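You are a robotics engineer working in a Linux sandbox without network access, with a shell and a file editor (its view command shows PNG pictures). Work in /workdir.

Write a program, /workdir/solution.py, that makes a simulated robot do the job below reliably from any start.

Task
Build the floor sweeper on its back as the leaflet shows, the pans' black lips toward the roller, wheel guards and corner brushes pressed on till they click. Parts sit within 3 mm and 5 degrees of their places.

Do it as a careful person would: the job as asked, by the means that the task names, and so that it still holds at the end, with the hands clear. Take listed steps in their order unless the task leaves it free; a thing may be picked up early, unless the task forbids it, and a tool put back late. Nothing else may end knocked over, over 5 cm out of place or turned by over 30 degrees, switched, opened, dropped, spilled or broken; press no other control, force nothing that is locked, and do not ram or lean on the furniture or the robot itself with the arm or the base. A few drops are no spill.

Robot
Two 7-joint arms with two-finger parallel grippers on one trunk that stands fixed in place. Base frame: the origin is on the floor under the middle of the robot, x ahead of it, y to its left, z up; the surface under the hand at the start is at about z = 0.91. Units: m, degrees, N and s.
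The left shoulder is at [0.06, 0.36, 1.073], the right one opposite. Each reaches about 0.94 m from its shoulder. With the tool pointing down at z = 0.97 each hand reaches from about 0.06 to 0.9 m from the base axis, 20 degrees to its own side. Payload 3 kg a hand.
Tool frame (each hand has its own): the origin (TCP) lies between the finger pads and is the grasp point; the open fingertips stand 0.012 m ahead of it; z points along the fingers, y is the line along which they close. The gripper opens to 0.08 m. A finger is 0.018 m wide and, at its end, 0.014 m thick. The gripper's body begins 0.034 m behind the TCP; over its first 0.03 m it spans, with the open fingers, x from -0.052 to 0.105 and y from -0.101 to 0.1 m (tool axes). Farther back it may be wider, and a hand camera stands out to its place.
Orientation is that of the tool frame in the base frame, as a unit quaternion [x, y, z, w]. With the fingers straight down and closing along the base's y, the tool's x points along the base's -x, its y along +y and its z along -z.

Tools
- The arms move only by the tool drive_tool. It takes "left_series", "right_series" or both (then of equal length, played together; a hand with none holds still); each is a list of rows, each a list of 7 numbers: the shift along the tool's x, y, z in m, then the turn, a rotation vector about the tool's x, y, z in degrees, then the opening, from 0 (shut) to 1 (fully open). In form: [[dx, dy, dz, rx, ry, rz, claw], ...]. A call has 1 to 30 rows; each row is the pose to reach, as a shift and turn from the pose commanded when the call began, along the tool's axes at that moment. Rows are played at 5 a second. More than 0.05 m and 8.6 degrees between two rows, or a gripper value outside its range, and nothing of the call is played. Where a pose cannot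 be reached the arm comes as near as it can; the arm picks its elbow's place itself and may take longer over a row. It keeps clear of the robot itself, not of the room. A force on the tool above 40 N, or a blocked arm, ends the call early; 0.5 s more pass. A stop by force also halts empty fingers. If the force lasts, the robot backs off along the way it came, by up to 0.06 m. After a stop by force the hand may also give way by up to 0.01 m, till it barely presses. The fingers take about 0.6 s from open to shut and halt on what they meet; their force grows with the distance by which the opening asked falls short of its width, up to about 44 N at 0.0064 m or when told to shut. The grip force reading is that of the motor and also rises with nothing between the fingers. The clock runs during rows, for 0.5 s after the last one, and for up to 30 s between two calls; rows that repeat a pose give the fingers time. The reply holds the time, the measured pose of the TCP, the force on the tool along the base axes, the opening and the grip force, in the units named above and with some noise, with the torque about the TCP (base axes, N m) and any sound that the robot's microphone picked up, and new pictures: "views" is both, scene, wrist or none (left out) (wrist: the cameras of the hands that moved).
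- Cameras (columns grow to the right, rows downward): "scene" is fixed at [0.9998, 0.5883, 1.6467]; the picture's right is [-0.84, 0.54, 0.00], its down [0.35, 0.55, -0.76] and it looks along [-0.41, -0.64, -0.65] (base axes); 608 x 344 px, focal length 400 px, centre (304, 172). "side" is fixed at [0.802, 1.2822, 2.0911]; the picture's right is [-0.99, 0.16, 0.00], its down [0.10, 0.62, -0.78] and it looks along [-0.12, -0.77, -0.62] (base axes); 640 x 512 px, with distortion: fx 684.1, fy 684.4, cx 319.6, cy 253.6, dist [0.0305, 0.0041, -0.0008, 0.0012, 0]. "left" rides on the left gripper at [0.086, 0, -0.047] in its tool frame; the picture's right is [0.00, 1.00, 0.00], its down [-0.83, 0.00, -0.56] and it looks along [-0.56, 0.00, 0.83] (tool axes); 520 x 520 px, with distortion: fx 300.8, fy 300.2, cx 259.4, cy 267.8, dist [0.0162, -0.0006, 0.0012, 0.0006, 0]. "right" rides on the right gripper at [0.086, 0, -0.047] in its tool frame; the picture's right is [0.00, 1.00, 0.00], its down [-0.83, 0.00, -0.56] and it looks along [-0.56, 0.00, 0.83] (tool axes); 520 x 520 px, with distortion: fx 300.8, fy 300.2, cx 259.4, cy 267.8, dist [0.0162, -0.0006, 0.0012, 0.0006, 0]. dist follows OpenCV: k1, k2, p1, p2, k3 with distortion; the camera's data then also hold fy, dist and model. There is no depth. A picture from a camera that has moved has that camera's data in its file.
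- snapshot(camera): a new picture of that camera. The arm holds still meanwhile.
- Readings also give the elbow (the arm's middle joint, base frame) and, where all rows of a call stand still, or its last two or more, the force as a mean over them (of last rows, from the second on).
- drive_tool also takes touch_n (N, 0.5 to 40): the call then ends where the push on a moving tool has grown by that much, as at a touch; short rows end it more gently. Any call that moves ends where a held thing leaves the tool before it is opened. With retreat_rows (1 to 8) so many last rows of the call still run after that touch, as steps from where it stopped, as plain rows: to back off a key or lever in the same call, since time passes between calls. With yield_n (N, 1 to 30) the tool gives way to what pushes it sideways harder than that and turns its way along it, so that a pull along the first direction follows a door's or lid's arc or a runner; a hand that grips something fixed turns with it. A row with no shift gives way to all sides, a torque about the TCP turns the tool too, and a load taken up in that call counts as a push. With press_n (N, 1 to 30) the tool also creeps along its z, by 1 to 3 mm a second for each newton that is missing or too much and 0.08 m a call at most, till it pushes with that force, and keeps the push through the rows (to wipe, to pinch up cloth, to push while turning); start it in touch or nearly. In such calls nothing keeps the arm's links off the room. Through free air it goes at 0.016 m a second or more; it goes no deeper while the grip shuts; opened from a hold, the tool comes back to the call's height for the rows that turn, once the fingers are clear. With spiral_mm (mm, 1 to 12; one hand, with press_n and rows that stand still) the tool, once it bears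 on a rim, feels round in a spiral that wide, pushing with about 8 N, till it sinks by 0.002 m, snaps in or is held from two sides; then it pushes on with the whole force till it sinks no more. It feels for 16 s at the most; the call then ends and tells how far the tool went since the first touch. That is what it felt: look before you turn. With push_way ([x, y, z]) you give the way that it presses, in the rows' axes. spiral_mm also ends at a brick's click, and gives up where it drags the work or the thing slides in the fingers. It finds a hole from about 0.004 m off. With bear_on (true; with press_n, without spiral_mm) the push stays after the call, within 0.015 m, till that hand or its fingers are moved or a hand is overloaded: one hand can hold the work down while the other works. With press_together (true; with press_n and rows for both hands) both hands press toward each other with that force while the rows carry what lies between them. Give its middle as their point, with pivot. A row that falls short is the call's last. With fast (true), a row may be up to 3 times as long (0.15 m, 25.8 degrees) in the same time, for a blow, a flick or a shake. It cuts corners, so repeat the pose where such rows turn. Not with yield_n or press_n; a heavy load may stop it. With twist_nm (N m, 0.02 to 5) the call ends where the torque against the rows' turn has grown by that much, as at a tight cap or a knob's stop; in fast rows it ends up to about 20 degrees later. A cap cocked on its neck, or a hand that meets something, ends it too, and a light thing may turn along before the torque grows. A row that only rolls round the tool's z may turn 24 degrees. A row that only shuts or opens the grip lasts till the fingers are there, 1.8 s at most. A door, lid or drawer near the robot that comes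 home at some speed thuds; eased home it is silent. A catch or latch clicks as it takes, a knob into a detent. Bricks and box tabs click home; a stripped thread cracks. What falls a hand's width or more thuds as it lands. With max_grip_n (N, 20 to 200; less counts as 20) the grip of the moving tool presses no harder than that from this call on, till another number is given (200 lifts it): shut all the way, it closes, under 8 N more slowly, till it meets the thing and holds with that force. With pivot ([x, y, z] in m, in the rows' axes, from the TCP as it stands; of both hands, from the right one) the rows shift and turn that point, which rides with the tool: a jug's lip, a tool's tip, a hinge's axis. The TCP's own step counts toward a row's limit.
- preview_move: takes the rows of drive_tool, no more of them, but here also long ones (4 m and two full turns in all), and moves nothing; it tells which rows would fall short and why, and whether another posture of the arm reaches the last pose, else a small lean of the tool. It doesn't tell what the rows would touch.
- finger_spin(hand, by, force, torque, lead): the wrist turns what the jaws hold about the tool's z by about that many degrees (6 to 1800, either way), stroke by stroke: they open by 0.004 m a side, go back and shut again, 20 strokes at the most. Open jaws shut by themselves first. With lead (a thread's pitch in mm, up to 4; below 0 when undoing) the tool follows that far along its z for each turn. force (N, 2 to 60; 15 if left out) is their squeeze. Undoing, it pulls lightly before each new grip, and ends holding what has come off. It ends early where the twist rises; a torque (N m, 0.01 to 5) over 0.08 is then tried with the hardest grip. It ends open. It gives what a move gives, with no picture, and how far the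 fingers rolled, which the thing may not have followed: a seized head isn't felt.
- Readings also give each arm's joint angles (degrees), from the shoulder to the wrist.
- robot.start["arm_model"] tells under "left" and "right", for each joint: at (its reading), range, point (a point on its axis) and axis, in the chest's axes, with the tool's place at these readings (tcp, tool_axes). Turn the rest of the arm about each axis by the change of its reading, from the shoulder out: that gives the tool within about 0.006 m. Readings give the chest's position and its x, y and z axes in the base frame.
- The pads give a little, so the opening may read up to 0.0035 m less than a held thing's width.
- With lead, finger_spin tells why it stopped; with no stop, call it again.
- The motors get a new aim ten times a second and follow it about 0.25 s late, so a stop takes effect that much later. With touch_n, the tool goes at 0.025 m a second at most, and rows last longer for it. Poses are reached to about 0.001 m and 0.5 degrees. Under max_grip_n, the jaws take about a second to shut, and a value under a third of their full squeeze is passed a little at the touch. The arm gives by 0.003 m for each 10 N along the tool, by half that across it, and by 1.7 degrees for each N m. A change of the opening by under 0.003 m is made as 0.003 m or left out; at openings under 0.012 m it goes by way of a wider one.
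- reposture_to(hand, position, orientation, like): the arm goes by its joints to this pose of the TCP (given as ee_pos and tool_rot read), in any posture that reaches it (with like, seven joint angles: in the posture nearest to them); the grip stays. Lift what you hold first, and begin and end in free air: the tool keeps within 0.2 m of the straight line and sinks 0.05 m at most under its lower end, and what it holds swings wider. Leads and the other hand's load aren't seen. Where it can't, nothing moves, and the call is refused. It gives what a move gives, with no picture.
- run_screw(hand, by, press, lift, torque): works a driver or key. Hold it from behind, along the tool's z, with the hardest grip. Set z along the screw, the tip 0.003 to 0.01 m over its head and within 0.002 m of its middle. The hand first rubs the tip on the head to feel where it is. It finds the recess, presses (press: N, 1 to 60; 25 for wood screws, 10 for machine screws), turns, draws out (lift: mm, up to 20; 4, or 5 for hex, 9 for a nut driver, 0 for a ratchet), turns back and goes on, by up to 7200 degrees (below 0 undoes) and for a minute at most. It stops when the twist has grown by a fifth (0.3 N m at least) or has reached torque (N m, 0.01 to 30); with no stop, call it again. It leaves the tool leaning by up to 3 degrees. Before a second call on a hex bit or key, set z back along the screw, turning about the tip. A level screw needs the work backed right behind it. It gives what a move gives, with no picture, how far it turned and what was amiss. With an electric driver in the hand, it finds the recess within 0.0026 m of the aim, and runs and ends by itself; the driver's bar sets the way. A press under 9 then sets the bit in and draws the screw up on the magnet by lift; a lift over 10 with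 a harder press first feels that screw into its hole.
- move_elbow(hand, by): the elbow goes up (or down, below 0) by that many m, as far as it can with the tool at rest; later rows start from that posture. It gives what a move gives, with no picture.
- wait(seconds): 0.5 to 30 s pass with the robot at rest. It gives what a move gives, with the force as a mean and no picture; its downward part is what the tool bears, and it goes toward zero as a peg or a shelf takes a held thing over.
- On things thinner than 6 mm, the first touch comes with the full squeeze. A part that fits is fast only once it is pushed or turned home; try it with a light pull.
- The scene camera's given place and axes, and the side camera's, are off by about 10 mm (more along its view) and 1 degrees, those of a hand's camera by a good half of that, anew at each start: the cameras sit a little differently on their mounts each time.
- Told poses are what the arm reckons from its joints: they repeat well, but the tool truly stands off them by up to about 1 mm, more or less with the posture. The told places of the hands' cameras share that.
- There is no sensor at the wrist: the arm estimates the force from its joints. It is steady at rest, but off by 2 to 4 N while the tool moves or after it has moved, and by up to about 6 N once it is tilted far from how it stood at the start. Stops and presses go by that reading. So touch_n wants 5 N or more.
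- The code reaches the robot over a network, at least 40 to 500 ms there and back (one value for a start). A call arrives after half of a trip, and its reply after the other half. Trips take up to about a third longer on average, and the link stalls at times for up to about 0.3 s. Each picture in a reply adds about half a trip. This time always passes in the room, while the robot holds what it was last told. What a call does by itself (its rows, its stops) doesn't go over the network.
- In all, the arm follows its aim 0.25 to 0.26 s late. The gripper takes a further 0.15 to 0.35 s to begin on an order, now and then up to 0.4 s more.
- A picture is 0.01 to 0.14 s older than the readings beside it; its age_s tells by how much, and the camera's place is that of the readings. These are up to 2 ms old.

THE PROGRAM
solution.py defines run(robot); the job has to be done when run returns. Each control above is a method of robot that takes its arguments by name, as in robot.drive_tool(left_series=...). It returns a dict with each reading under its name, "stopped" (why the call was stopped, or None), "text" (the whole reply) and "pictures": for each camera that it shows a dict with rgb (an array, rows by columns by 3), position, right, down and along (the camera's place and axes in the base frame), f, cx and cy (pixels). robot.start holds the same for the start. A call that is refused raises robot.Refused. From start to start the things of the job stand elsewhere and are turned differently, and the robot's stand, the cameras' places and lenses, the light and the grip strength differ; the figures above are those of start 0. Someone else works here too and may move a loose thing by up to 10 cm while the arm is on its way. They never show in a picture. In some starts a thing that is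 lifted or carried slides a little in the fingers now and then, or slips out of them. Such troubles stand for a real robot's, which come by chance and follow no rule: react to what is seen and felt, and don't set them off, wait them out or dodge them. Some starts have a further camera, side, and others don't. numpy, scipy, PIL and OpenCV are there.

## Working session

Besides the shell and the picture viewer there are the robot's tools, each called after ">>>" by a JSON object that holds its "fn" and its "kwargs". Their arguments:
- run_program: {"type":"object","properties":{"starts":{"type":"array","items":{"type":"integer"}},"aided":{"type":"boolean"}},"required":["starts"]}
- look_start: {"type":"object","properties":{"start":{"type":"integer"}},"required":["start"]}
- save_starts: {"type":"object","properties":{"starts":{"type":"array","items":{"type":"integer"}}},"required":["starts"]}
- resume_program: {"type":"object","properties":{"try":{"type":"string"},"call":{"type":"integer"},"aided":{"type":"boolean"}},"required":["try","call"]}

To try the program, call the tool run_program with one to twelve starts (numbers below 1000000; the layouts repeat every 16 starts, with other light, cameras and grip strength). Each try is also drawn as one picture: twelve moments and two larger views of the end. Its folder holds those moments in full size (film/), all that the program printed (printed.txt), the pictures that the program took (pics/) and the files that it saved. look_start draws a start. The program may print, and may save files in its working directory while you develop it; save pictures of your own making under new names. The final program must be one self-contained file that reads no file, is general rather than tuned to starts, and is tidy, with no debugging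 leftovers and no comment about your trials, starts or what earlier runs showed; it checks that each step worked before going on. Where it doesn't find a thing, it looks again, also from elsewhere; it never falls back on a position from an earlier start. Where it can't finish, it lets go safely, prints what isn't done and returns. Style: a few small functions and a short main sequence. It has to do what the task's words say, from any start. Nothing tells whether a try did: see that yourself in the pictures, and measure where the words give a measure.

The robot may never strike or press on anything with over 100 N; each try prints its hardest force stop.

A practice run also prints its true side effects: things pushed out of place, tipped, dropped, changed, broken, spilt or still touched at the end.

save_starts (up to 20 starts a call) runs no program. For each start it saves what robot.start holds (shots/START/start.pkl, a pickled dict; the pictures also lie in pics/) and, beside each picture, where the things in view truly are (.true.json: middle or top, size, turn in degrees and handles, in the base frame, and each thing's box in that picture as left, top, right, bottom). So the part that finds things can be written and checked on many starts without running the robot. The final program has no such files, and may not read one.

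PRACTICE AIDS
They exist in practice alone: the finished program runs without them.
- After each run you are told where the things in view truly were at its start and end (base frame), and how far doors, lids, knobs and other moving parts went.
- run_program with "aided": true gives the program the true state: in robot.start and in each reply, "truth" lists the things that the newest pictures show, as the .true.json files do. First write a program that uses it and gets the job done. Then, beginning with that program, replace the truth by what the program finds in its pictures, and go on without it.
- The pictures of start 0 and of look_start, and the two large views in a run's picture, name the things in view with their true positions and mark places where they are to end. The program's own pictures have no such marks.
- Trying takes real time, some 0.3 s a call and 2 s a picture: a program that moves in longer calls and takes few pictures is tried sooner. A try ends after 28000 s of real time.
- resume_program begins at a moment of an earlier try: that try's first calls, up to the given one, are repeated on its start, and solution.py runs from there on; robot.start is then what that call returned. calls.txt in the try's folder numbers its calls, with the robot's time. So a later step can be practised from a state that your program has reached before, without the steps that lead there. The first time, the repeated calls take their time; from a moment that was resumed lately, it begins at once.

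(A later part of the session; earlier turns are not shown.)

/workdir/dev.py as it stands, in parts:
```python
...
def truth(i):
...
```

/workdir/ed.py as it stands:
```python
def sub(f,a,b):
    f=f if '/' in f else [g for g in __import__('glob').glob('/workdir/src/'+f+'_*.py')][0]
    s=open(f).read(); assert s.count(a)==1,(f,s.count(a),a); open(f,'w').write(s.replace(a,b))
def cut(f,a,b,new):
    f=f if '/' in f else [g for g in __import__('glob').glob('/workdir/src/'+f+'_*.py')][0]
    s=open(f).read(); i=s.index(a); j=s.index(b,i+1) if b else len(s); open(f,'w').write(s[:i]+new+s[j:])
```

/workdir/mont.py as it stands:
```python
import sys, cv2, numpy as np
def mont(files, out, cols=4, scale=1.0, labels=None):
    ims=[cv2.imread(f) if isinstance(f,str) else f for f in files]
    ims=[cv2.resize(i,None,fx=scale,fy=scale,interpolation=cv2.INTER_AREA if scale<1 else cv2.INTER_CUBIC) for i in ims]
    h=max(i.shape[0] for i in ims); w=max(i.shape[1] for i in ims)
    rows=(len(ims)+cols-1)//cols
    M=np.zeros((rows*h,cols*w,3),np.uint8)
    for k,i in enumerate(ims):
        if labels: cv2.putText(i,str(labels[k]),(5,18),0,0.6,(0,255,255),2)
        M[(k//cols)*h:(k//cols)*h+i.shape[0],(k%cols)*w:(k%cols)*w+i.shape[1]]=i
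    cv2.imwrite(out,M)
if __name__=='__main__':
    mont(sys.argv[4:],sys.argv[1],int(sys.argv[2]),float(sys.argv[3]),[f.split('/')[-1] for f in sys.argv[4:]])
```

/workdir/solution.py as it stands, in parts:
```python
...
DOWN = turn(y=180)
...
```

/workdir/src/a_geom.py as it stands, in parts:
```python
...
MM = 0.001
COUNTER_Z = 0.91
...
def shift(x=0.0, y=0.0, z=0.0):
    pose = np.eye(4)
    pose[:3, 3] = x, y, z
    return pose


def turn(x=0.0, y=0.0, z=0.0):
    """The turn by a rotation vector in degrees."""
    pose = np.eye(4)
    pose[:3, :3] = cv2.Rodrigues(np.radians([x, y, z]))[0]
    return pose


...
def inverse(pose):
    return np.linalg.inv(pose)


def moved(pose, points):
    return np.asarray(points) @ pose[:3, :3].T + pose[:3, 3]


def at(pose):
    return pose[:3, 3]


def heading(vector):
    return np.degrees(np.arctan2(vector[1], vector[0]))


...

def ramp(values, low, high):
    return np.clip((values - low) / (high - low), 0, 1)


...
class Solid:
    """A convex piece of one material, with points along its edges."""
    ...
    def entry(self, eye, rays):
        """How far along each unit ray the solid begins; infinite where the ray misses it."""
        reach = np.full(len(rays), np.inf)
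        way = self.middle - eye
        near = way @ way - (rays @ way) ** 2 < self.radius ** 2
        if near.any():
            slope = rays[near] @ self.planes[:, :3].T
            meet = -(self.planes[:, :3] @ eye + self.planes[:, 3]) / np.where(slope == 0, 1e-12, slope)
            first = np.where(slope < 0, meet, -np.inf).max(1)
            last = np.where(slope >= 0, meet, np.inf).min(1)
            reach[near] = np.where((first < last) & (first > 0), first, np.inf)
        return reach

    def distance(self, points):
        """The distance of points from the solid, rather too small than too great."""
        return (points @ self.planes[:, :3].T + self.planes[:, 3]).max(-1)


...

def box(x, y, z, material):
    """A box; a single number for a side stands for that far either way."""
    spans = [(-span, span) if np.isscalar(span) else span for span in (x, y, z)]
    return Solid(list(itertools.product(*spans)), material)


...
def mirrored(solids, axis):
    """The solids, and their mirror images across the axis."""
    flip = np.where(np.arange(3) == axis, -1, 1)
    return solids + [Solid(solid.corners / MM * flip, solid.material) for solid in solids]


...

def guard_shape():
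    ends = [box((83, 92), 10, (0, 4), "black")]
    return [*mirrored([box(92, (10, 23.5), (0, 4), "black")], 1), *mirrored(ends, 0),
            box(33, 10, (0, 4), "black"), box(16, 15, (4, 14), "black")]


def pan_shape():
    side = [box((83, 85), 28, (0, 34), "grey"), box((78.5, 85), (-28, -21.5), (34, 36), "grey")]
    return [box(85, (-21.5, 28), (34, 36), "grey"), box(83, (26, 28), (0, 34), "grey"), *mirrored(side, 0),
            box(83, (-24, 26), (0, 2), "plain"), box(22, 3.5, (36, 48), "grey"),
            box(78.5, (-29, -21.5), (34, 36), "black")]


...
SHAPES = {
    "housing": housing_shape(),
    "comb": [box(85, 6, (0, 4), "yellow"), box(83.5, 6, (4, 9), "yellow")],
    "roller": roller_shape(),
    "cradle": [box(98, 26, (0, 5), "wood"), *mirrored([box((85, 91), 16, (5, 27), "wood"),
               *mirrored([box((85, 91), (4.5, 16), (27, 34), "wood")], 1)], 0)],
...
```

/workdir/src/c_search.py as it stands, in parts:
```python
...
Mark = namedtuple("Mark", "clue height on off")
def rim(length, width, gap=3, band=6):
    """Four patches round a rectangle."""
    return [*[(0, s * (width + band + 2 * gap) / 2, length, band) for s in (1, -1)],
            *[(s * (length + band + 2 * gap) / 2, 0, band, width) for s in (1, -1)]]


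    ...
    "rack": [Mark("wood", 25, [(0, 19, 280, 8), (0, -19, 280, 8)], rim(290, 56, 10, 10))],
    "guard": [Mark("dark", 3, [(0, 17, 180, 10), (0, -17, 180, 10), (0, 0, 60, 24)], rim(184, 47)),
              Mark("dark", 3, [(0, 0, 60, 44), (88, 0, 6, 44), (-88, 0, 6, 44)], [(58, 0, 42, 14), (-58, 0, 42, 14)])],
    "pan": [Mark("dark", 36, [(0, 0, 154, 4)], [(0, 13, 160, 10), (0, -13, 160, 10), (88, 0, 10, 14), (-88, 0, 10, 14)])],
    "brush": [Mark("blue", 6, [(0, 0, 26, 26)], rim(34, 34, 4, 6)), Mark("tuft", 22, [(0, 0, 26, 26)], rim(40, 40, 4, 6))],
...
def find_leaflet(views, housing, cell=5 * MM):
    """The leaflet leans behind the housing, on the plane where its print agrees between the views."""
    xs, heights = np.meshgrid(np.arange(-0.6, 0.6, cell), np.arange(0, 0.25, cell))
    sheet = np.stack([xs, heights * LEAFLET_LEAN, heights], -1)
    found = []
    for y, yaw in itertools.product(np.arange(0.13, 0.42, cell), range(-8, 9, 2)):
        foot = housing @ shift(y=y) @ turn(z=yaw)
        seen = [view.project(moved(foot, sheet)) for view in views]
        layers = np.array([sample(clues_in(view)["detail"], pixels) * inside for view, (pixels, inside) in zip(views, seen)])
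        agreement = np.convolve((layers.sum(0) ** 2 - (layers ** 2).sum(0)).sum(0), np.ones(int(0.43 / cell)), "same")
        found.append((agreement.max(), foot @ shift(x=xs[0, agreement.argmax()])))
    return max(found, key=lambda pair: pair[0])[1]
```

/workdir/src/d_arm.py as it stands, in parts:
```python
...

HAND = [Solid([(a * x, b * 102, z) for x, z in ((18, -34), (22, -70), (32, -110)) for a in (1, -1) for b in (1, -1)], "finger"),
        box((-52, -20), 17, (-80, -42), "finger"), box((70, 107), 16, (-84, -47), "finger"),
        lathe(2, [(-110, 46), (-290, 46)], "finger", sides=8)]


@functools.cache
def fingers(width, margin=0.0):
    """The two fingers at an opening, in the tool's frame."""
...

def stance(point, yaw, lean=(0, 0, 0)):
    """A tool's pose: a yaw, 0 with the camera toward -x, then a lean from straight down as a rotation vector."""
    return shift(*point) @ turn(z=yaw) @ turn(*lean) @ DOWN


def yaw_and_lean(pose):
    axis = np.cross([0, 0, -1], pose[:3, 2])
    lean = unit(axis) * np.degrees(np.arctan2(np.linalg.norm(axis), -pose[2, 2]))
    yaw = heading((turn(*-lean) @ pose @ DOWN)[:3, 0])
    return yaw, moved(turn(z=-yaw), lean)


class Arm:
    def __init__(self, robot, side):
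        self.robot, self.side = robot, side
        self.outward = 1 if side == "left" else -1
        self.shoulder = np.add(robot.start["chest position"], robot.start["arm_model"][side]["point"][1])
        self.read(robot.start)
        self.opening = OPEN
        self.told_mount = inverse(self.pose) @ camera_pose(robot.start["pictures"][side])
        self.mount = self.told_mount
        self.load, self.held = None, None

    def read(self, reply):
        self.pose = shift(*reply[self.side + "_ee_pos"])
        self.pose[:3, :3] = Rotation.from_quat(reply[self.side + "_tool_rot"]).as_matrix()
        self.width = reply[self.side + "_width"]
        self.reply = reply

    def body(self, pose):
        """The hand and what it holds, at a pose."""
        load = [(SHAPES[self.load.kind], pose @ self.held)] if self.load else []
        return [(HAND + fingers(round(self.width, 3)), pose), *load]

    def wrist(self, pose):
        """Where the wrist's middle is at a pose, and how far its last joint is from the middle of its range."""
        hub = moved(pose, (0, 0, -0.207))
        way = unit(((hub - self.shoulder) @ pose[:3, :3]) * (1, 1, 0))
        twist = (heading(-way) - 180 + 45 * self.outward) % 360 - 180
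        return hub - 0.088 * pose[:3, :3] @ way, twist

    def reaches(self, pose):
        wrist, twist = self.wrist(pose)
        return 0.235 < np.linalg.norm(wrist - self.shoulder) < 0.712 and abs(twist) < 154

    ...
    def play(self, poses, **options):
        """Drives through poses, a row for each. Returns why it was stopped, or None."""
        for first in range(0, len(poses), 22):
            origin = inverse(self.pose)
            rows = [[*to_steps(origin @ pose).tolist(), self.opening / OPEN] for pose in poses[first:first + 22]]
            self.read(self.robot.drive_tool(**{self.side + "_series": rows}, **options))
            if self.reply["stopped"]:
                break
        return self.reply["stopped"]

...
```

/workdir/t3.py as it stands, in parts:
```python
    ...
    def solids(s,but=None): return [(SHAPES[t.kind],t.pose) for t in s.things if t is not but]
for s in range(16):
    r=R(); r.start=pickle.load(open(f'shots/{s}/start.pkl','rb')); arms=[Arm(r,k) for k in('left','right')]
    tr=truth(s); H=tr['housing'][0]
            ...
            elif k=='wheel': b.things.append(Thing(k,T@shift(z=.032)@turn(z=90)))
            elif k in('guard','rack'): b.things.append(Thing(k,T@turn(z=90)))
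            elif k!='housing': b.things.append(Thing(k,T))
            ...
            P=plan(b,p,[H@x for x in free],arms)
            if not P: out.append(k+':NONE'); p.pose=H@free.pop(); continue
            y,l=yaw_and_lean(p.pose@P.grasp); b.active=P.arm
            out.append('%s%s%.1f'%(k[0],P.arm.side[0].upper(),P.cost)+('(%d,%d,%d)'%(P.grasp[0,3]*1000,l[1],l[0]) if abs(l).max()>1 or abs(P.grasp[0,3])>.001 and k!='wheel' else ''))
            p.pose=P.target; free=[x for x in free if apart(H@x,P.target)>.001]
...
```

```bash
cd /workdir && python3 - <<'E'
from ed import *
cut('a','    def distance(self, points)','def box(','''    def top(self, pose, x, y):
        """The highest z of the solid, set at a pose, over places x, y; minus infinity beside it."""
        a, b, c, d = (self.planes @ inverse(pose)).T
        z = -(np.multiply.outer(x, a) + np.multiply.outer(y, b) + d) / np.where(abs(c) < 1e-6, 1e-6, c)
        upper = z[..., c > -1e-6].min(-1)
        return np.where(upper >= z[..., c <= -1e-6].max(-1), upper, -np.inf)


''')
cut('d','HAND = [','@functools.cache','''HAND = [Solid([(a * x, b * 102, z) for x, z in ((18, -34), (22, -70), (32, -110)) for a in (1, -1) for b in (1, -1)], "finger"),
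        box((-52, -20), 17, (-80, -42), "finger"), box((70, 107), 16, (-84, -47), "finger")]


''')
sub('d','''def stance(''','''def skin(solids):
    """Points on the edges of solids, and on their faces toward z."""
    x, y = np.mgrid[-110:110:7, -110:110:7].reshape(2, -1) * MM
    points = np.vstack([rows for s in solids for rows in (s.corners, s.edges[::2, :3], np.c_[x, y, s.top(np.eye(4), x, y)])])
    return points[np.isfinite(points[:, 2])]


@functools.cache
def jaws_skin(width):
    return skin(fingers(width))


HAND_SKIN = skin(HAND)


def stance(''')
cut('d','    def body(self','    def wrist','''    def body(self):
        """Points on the hand and on what it holds, in the tool's frame."""
        load = [moved(self.held, solid.edges[:, :3]) for solid in SHAPES[self.load.kind]] if self.load else []
        return np.vstack([HAND_SKIN, jaws_skin(round(self.width, 3)), *load])

''')
sub('d','< 0.712 and','< 0.714 and')
E
cat > src/e_plan.py <<'E'


# ---------------------------------------------------------------- the parts and how to hold them

@dataclass(eq=False)
class Thing:
    """Something on the counter; seat is its pose in the housing's frame once it is built in."""
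    kind: str
    pose: np.ndarray
    seat: np.ndarray = None


class Relief:
    """How high things stand on the counter round the housing, on a millimetre grid."""

    def __init__(self, housing, things):
        self.to_grid = shift(0.75, 0.5) @ turn(z=-heading(housing[:3, 0])) @ shift(*-at(housing)[:2], -COUNTER_Z)
        heights = np.zeros((1100, 1500), np.float32)
        for solids, pose in things:
            for solid in solids:
                cells = np.clip(moved(self.to_grid @ pose, solid.corners)[:, 1::-1] / MM, 0, np.subtract(heights.shape, 1))
                area = tuple(slice(int(low), int(high) + 1) for low, high in zip(cells.min(0), cells.max(0)))
                y, x = np.mgrid[area] * MM
                heights[area] = np.maximum(heights[area], solid.top(self.to_grid @ pose, x, y))
        self.swollen = [cv2.dilate(heights, cv2.getStructuringElement(cv2.MORPH_ELLIPSE, (n, n))) for n in (3, 11)]

    def room(self, pose, points):
        """How far points at a pose are above everything, if that were 1 mm wider, and if it were 5 mm wider."""
        x, y, z = moved(self.to_grid @ pose, points).T
        rows, columns = np.clip(y / MM + 0.5, 0, 1099).astype(int), np.clip(x / MM + 0.5, 0, 1499).astype(int)
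        return [(z - heights[rows, columns]).min() for heights in self.swollen]


# The fingers pass a part's width along its y and close with their tips no lower than tips (mm in its frame).
# They may do so off the middle along its x, leaning about y and rolled about x. Twins leave it looking the same.
Kind = namedtuple("Kind", "seats twins width tips offsets leans rolls")


def seats(xs, ys, z, yaw=0):
    return [shift(x * MM, y * MM, z * MM) @ turn(z=yaw) for x in xs for y in ys]


def up_to(limit, step):
    return range(-limit, limit + 1, step)


ENDS = [turn(z=0), turn(z=180)]
KINDS = {
    "comb": Kind(seats([0], [0], 4), ENDS, 12, 1.5, up_to(75, 15), up_to(40, 5), up_to(9, 3)),
    "roller": Kind(seats([0], [0], 34), [end @ turn(x=a) for end in ENDS for a in up_to(24, 8)],
                   42, -9, up_to(60, 15), up_to(40, 5), [0]),
    "pan": Kind(seats([0], [59], 4) + seats([0], [-59], 4, 180), ENDS[:1], 7, 37.5, up_to(10, 10), up_to(30, 5), up_to(6, 3)),
    "wheel": Kind(seats([-105.5, 105.5], [58, -58], 32, 90), [end @ turn(y=a) for end in ENDS for a in up_to(30, 15)],
                  14, 10, [0], [0], [0]),
    "guard": Kind(seats([-105.5, 105.5], [0], 40, 90), ENDS, 30, 5.5, [0], up_to(20, 10), [0]),
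    "brush": Kind(seats([-105, 105], [115, -115], 33), [turn(z=a) for a in range(0, 360, 15)], 36, 1.5, [0], up_to(20, 10), [0]),
}
SPARE_TAKING, SPARE_LEAVING = 12 * MM, 7 * MM
HOVER = 55 * MM

# A plan holds the tool's poses, in the part's frame, to take it with and to leave it with at the target.
Plan = namedtuple("Plan", "cost arm take leave target")


def grasps(kind):
    """The ways to hold a part, as (cost, the tool's pose in the part's frame), the plainest first."""
    spec, ways = KINDS[kind], []
    for offset, lean, end, higher in itertools.product(spec.offsets, spec.leans, ENDS, (0, 1.5, 3)):
        pose = turn(y=lean) @ end @ DOWN
        height = spec.tips + higher - moved(pose, [(-9, 0, 12), (9, 0, 12)])[:, 2].min()
        ways.append((abs(offset) / 20 + abs(lean) / 10 + higher / 2, shift(offset * MM, 0, height * MM) @ pose))
    return sorted(ways, key=lambda way: way[0])


def hazard(arm, pose, opening, relief):
    """How awkward it is to bring the hand down to a pose; infinite if it cannot be done."""
    if not (arm.reaches(pose) and arm.reaches(shift(z=HOVER) @ pose)):
        return np.inf
    hand, wide_hand = relief.room(pose, HAND_SKIN)
    jaws, wide_jaws = relief.room(pose, jaws_skin(round(opening, 3)))
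    if min(hand, jaws) < 0.7 * MM:
        return np.inf
    lean = np.linalg.norm(yaw_and_lean(pose)[1])
    return 10 * MM / hand + (wide_hand < 0) + 0.5 * (wide_jaws < 0) + lean / 30 + (arm.wrist(pose)[1] / 150) ** 2


def plan(bench, part, targets, arms):
    """The best arm and grasp to take a part from where it lies to one of the targets, or None."""
    spec, before, after = KINDS[part.kind], bench.relief(), bench.relief(but=part)
    best = Plan(np.inf, None, None, None, None)
    for (cost, grasp), arm in itertools.product(grasps(part.kind), arms):
        cost += 0.7 * (arm is not bench.active)
        if cost >= best.cost:
            continue
        takes = [(abs(roll) / 4, twin @ turn(x=roll) @ grasp) for twin in spec.twins for roll in spec.rolls]
        taking, take = min(((extra + hazard(arm, part.pose @ way, spec.width * MM + SPARE_TAKING, before), way)
                            for extra, way in takes), key=first)
        if cost + taking >= best.cost:
            continue
        leaving, leave, target = min(((hazard(arm, target @ twin @ grasp, spec.width * MM + SPARE_LEAVING, after),
                                       twin @ grasp, target) for target in targets for twin in spec.twins), key=first)
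        best = min(best, Plan(cost + taking + leaving, arm, take, leave, target), key=first)
    return best if best.arm else None
E
python3 - <<'E'
from ed import *
sub('a','''def ramp(''','''def first(entry):
    return entry[0]


def ramp(''')
sub('c','key=lambda pair: pair[0]','key=first'); sub('e','key=lambda way: way[0]','key=first')
sub('a','''            first = np.where(slope < 0, meet, -np.inf).max(1)
            last = np.where(slope >= 0, meet, np.inf).min(1)
            reach[near] = np.where((first < last) & (first > 0), first, np.inf)''','''            enters = np.where(slope < 0, meet, -np.inf).max(1)
            leaves = np.where(slope >= 0, meet, np.inf).min(1)
            reach[near] = np.where((enters < leaves) & (enters > 0), enters, np.inf)''')
sub('d','''        for first in range(0, len(poses), 22):''','''        for start in range(0, len(poses), 22):'''); sub('d','poses[first:first + 22]','poses[start:start + 22]')
s=open('t3.py').read()
s=s.replace("for s in range(16):","    def relief(s,but=None): return Relief(s.things[0].pose,s.solids(but))\nfor s in map(int,sys.argv[1:]):")
s=s.replace("if not P: out.append(k+':NONE'); p.pose=H@free.pop(); continue","""if not P:
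                Q=plan(b,p,[H@shift(0,-0.2,0.05)],arms); out.append(k+':NONE'+('[%s%.1f %d,%d,%d]'%(Q.arm.side[0].upper(),Q.cost,Q.take[0,3]*1000,*yaw_and_lean(Q.take)[1][1::-1].round()) if Q else '[]')); p.pose=H@free.pop(); continue""")
s=s.replace("P.grasp","P.take").replace("l[1],l[0]","*l[1::-1].round()")
open('t3.py','w').write(s)
E
(python3 t3.py 0 1 2 3 4 5 6 7 > v/o1.txt &  python3 t3.py 8 9 10 11 12 13 14 15 > v/o2.txt; wait); cat v/o1.txt v/o2.txt
```

```text
0 13s comb:NONE[] rR10.5(60,-24,-17) pL1.9 pan:NONE[L5.8 0,30,0] wL0.8 wL0.9 wR1.8 wR1.1 guard:NONE[R9.2 0,20,0] guard:NONE[R1.0 0,0,0] bR3.0(0,10,0) bR1.0 bR0.9 bR3.0(0,-10,0)
1 11s cL7.0(15,5,3) roller:NONE[] pL1.1 pL1.1 wL0.8 wL0.8 wL0.8 wL0.8 guard:NONE[] guard:NONE[L0.7 0,0,0] bR1.8 bR0.9 bL4.0(0,10,0) bL2.6(0,-10,0)
2 14s cR12.1(45,0,-6) roller:NONE[] pL1.7 pL1.7(10,0,0) wL0.8 wL0.8 wL0.8 wL3.8(-11,30,0) guard:NONE[L4.4 0,10,0] guard:NONE[L1.0 0,0,0] bR1.5 brush:NONE[] bR1.2 bR5.1(0,20,0)
3 17s comb:NONE[] rR9.9(60,-24,-17) pL1.7 pL1.2 wL0.8 wL0.8 wL0.8 wL1.3(-5,-15,0) guard:NONE[] guard:NONE[L1.1 0,0,0] bL0.7 bR2.2 bR1.1 bR3.5(0,-10,0)
4 10s cL8.5(-15,0,3) rL1.4 pL1.1 pL1.3 wL0.9 wL0.8 wL0.9 wL0.9 guard:NONE[] guard:NONE[] bL0.7 bL0.8 bL5.0(0,-10,0) bL3.0(0,10,0)
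5 12s comb:NONE[] rL6.7(45,10,8) pL1.0 pL1.3 wL0.8 wL0.8 wL0.9 wL1.3(-5,-15,0) guard:NONE[L5.6 0,10,0] guard:NONE[L0.7 0,0,0] bL0.9 bL0.7 bR1.9 bR1.1
6 14s comb:NONE[L9.4 75,-15,0] roller:NONE[] pL1.8 pL4.9(10,20,0) wL0.7 wL0.7 wL0.7 wL2.7(-6,-15,0) guard:NONE[R16.7 0,0,0] guard:NONE[L1.1 0,0,0] bL0.7 bL0.8 bR1.5 brush:NONE[R0.5 0,0,0]
7 8s cL10.4(45,0,3) rL4.7(0,5,24) pL1.1 pL1.3 wL0.8 wL0.8 wL0.8 wL0.8 guard:NONE[L5.7 0,10,0] guard:NONE[L1.0 0,0,0] bL0.8 bL0.8 bL0.8 bR1.4
8 13s comb:NONE[] rL9.2(45,19,16) pL1.0 pL1.2 wL0.8 wL0.8 wL0.8 wL0.8 guard:NONE[L8.2 0,20,0] guard:NONE[L1.0 0,0,0] bR1.4 bR0.9 bL1.6 bL4.6(0,-20,0)
9 13s comb:NONE[] rL9.5(60,20,8) pL1.2 pL1.3 wL0.7 wL0.7 wL0.7 wL0.7 guard:NONE[L4.7 0,0,0] guard:NONE[L1.1 0,0,0] bL0.7 bL1.0 bL0.8 brush:NONE[]
10 19s comb:NONE[L9.7 75,10,3] roller:NONE[] pL1.8 pL3.8(0,-15,0) wL0.8 wL0.8 wL0.8 wL1.3(-5,-15,0) guard:NONE[L4.5 0,0,0] guard:NONE[L1.0 0,0,0] bR1.9 bR0.8 bR2.9(0,-10,0) bR5.1(0,20,0)
11 11s cL10.9(45,0,3) rL3.6(15,5,8) pL1.1 pL1.2 wL0.8 wL0.8 wL0.8 wL0.8 guard:NONE[L4.5 0,0,0] guard:NONE[L0.7 0,0,0] bL0.8 bL0.7 bL0.8 bL0.8
12 14s comb:NONE[L8.2 -75,10,0] rL2.1 pL1.1 pL1.1 wL0.9 wL0.9 wL0.9 wL0.9 guard:NONE[] guard:NONE[R5.4 0,-20,0] bL0.9 bL1.0 bL0.8 bL2.9(0,10,0)
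13 11s comb:NONE[] rL4.3(15,5,8) pL1.0 pL1.3 wL0.8 wL0.8 wL0.8 wL1.3(-5,-15,0) guard:NONE[L8.4 0,-10,0] guard:NONE[L1.0 0,0,0] bR2.0 bR0.7 bR1.5 bR3.7(0,10,0)
14 9s cL11.1(45,0,3) rL7.3(30,9,24) pL1.0 pL1.3 wL0.8 wL0.8 wL0.8 wL1.3(-5,-15,0) guard:NONE[L8.3 0,-20,0] guard:NONE[L1.1 0,0,0] bR1.9 bR0.7 bR1.1 bL4.0(0,-10,0)
15 13s comb:NONE[] rL10.1(60,25,8) pL1.1 pL2.1(0,-5,0) wL0.8 wL0.8 wL0.8 wL0.8 guard:NONE[R7.7 0,-10,0] guard:NONE[L1.0 0,0,0] bR2.0 bR1.1 bL3.2(0,-10,0) bL2.6(0,-10,0)
```

```bash
cd /workdir && python3 - <<'E'
from ed import *
cut('a','def guard_shape','def pan_shape','''def guard_shape():
    return [*mirrored([box((10, 23.5), 92, (0, 4), "black")], 0), *mirrored([box(10, (83, 92), (0, 4), "black")], 1),
            box(10, 33, (0, 4), "black"), box(15, 17, (4, 14), "black")]


''')
cut('c','    "guard": [Mark','    "pan": [Mark','''    "guard": [Mark("dark", 3, [(17, 0, 10, 180), (-17, 0, 10, 180), (0, 0, 24, 60)], rim(47, 184)),
              Mark("dark", 3, [(0, 0, 44, 60), (0, 88, 44, 6), (0, -88, 44, 6)], [(0, 58, 14, 42), (0, -58, 14, 42)])],
''')
sub('e','Kind(seats([-105.5, 105.5], [0], 40, 90), ENDS, 30,','Kind(seats([-105.5, 105.5], [0], 40), ENDS, 34,')
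s=open('t3.py').read().replace("elif k in('guard','rack')","elif k=='rack'"); open('t3.py','w').write(s)
E
cat > t2.py <<'E'
from dev import *
ims=[]
for s in range(16):
    tr=truth(s); H=tr['housing'][0]; st=pickle.load(open(f'shots/{s}/start.pkl','rb'))
    if H[:2,1]@at(H)[:2]<0: H=H@turn(z=180)
    im=np.full((400,480,3),255,np.uint8); px=lambda P:((moved(inverse(H),P)[...,:2]*[1,-1]+[0.45,0.33])*560).astype(np.int32)
    for k,v in tr.items():
        for T in v:
            T=T@turn(z=90) if k in('wheel','rack') else T
            for so in SHAPES[k]+(SHAPES['cradle'] if k=='roller' else []): cv2.polylines(im,[cv2.convexHull(px(moved(T,so.corners)))],True,{'comb':(0,150,255),'housing':(0,0,200)}.get(k,(80,80,80)))
    txt=''
    for side,col in (('left',(255,0,0)),('right',(0,160,0))):
        S=np.add(st['chest position'],st['arm_model'][side]['point'][1])
        for r in (0.8,0.9): cv2.circle(im,tuple(map(int,px(S))),int(r*560),col)
    cv2.putText(im,str(s),(440,25),0,0.7,(0,0,0),2); ims.append(im[:330])
mont(ims,'v/a.png',4)
E
python3 t2.py
```

```text
(no output)
```

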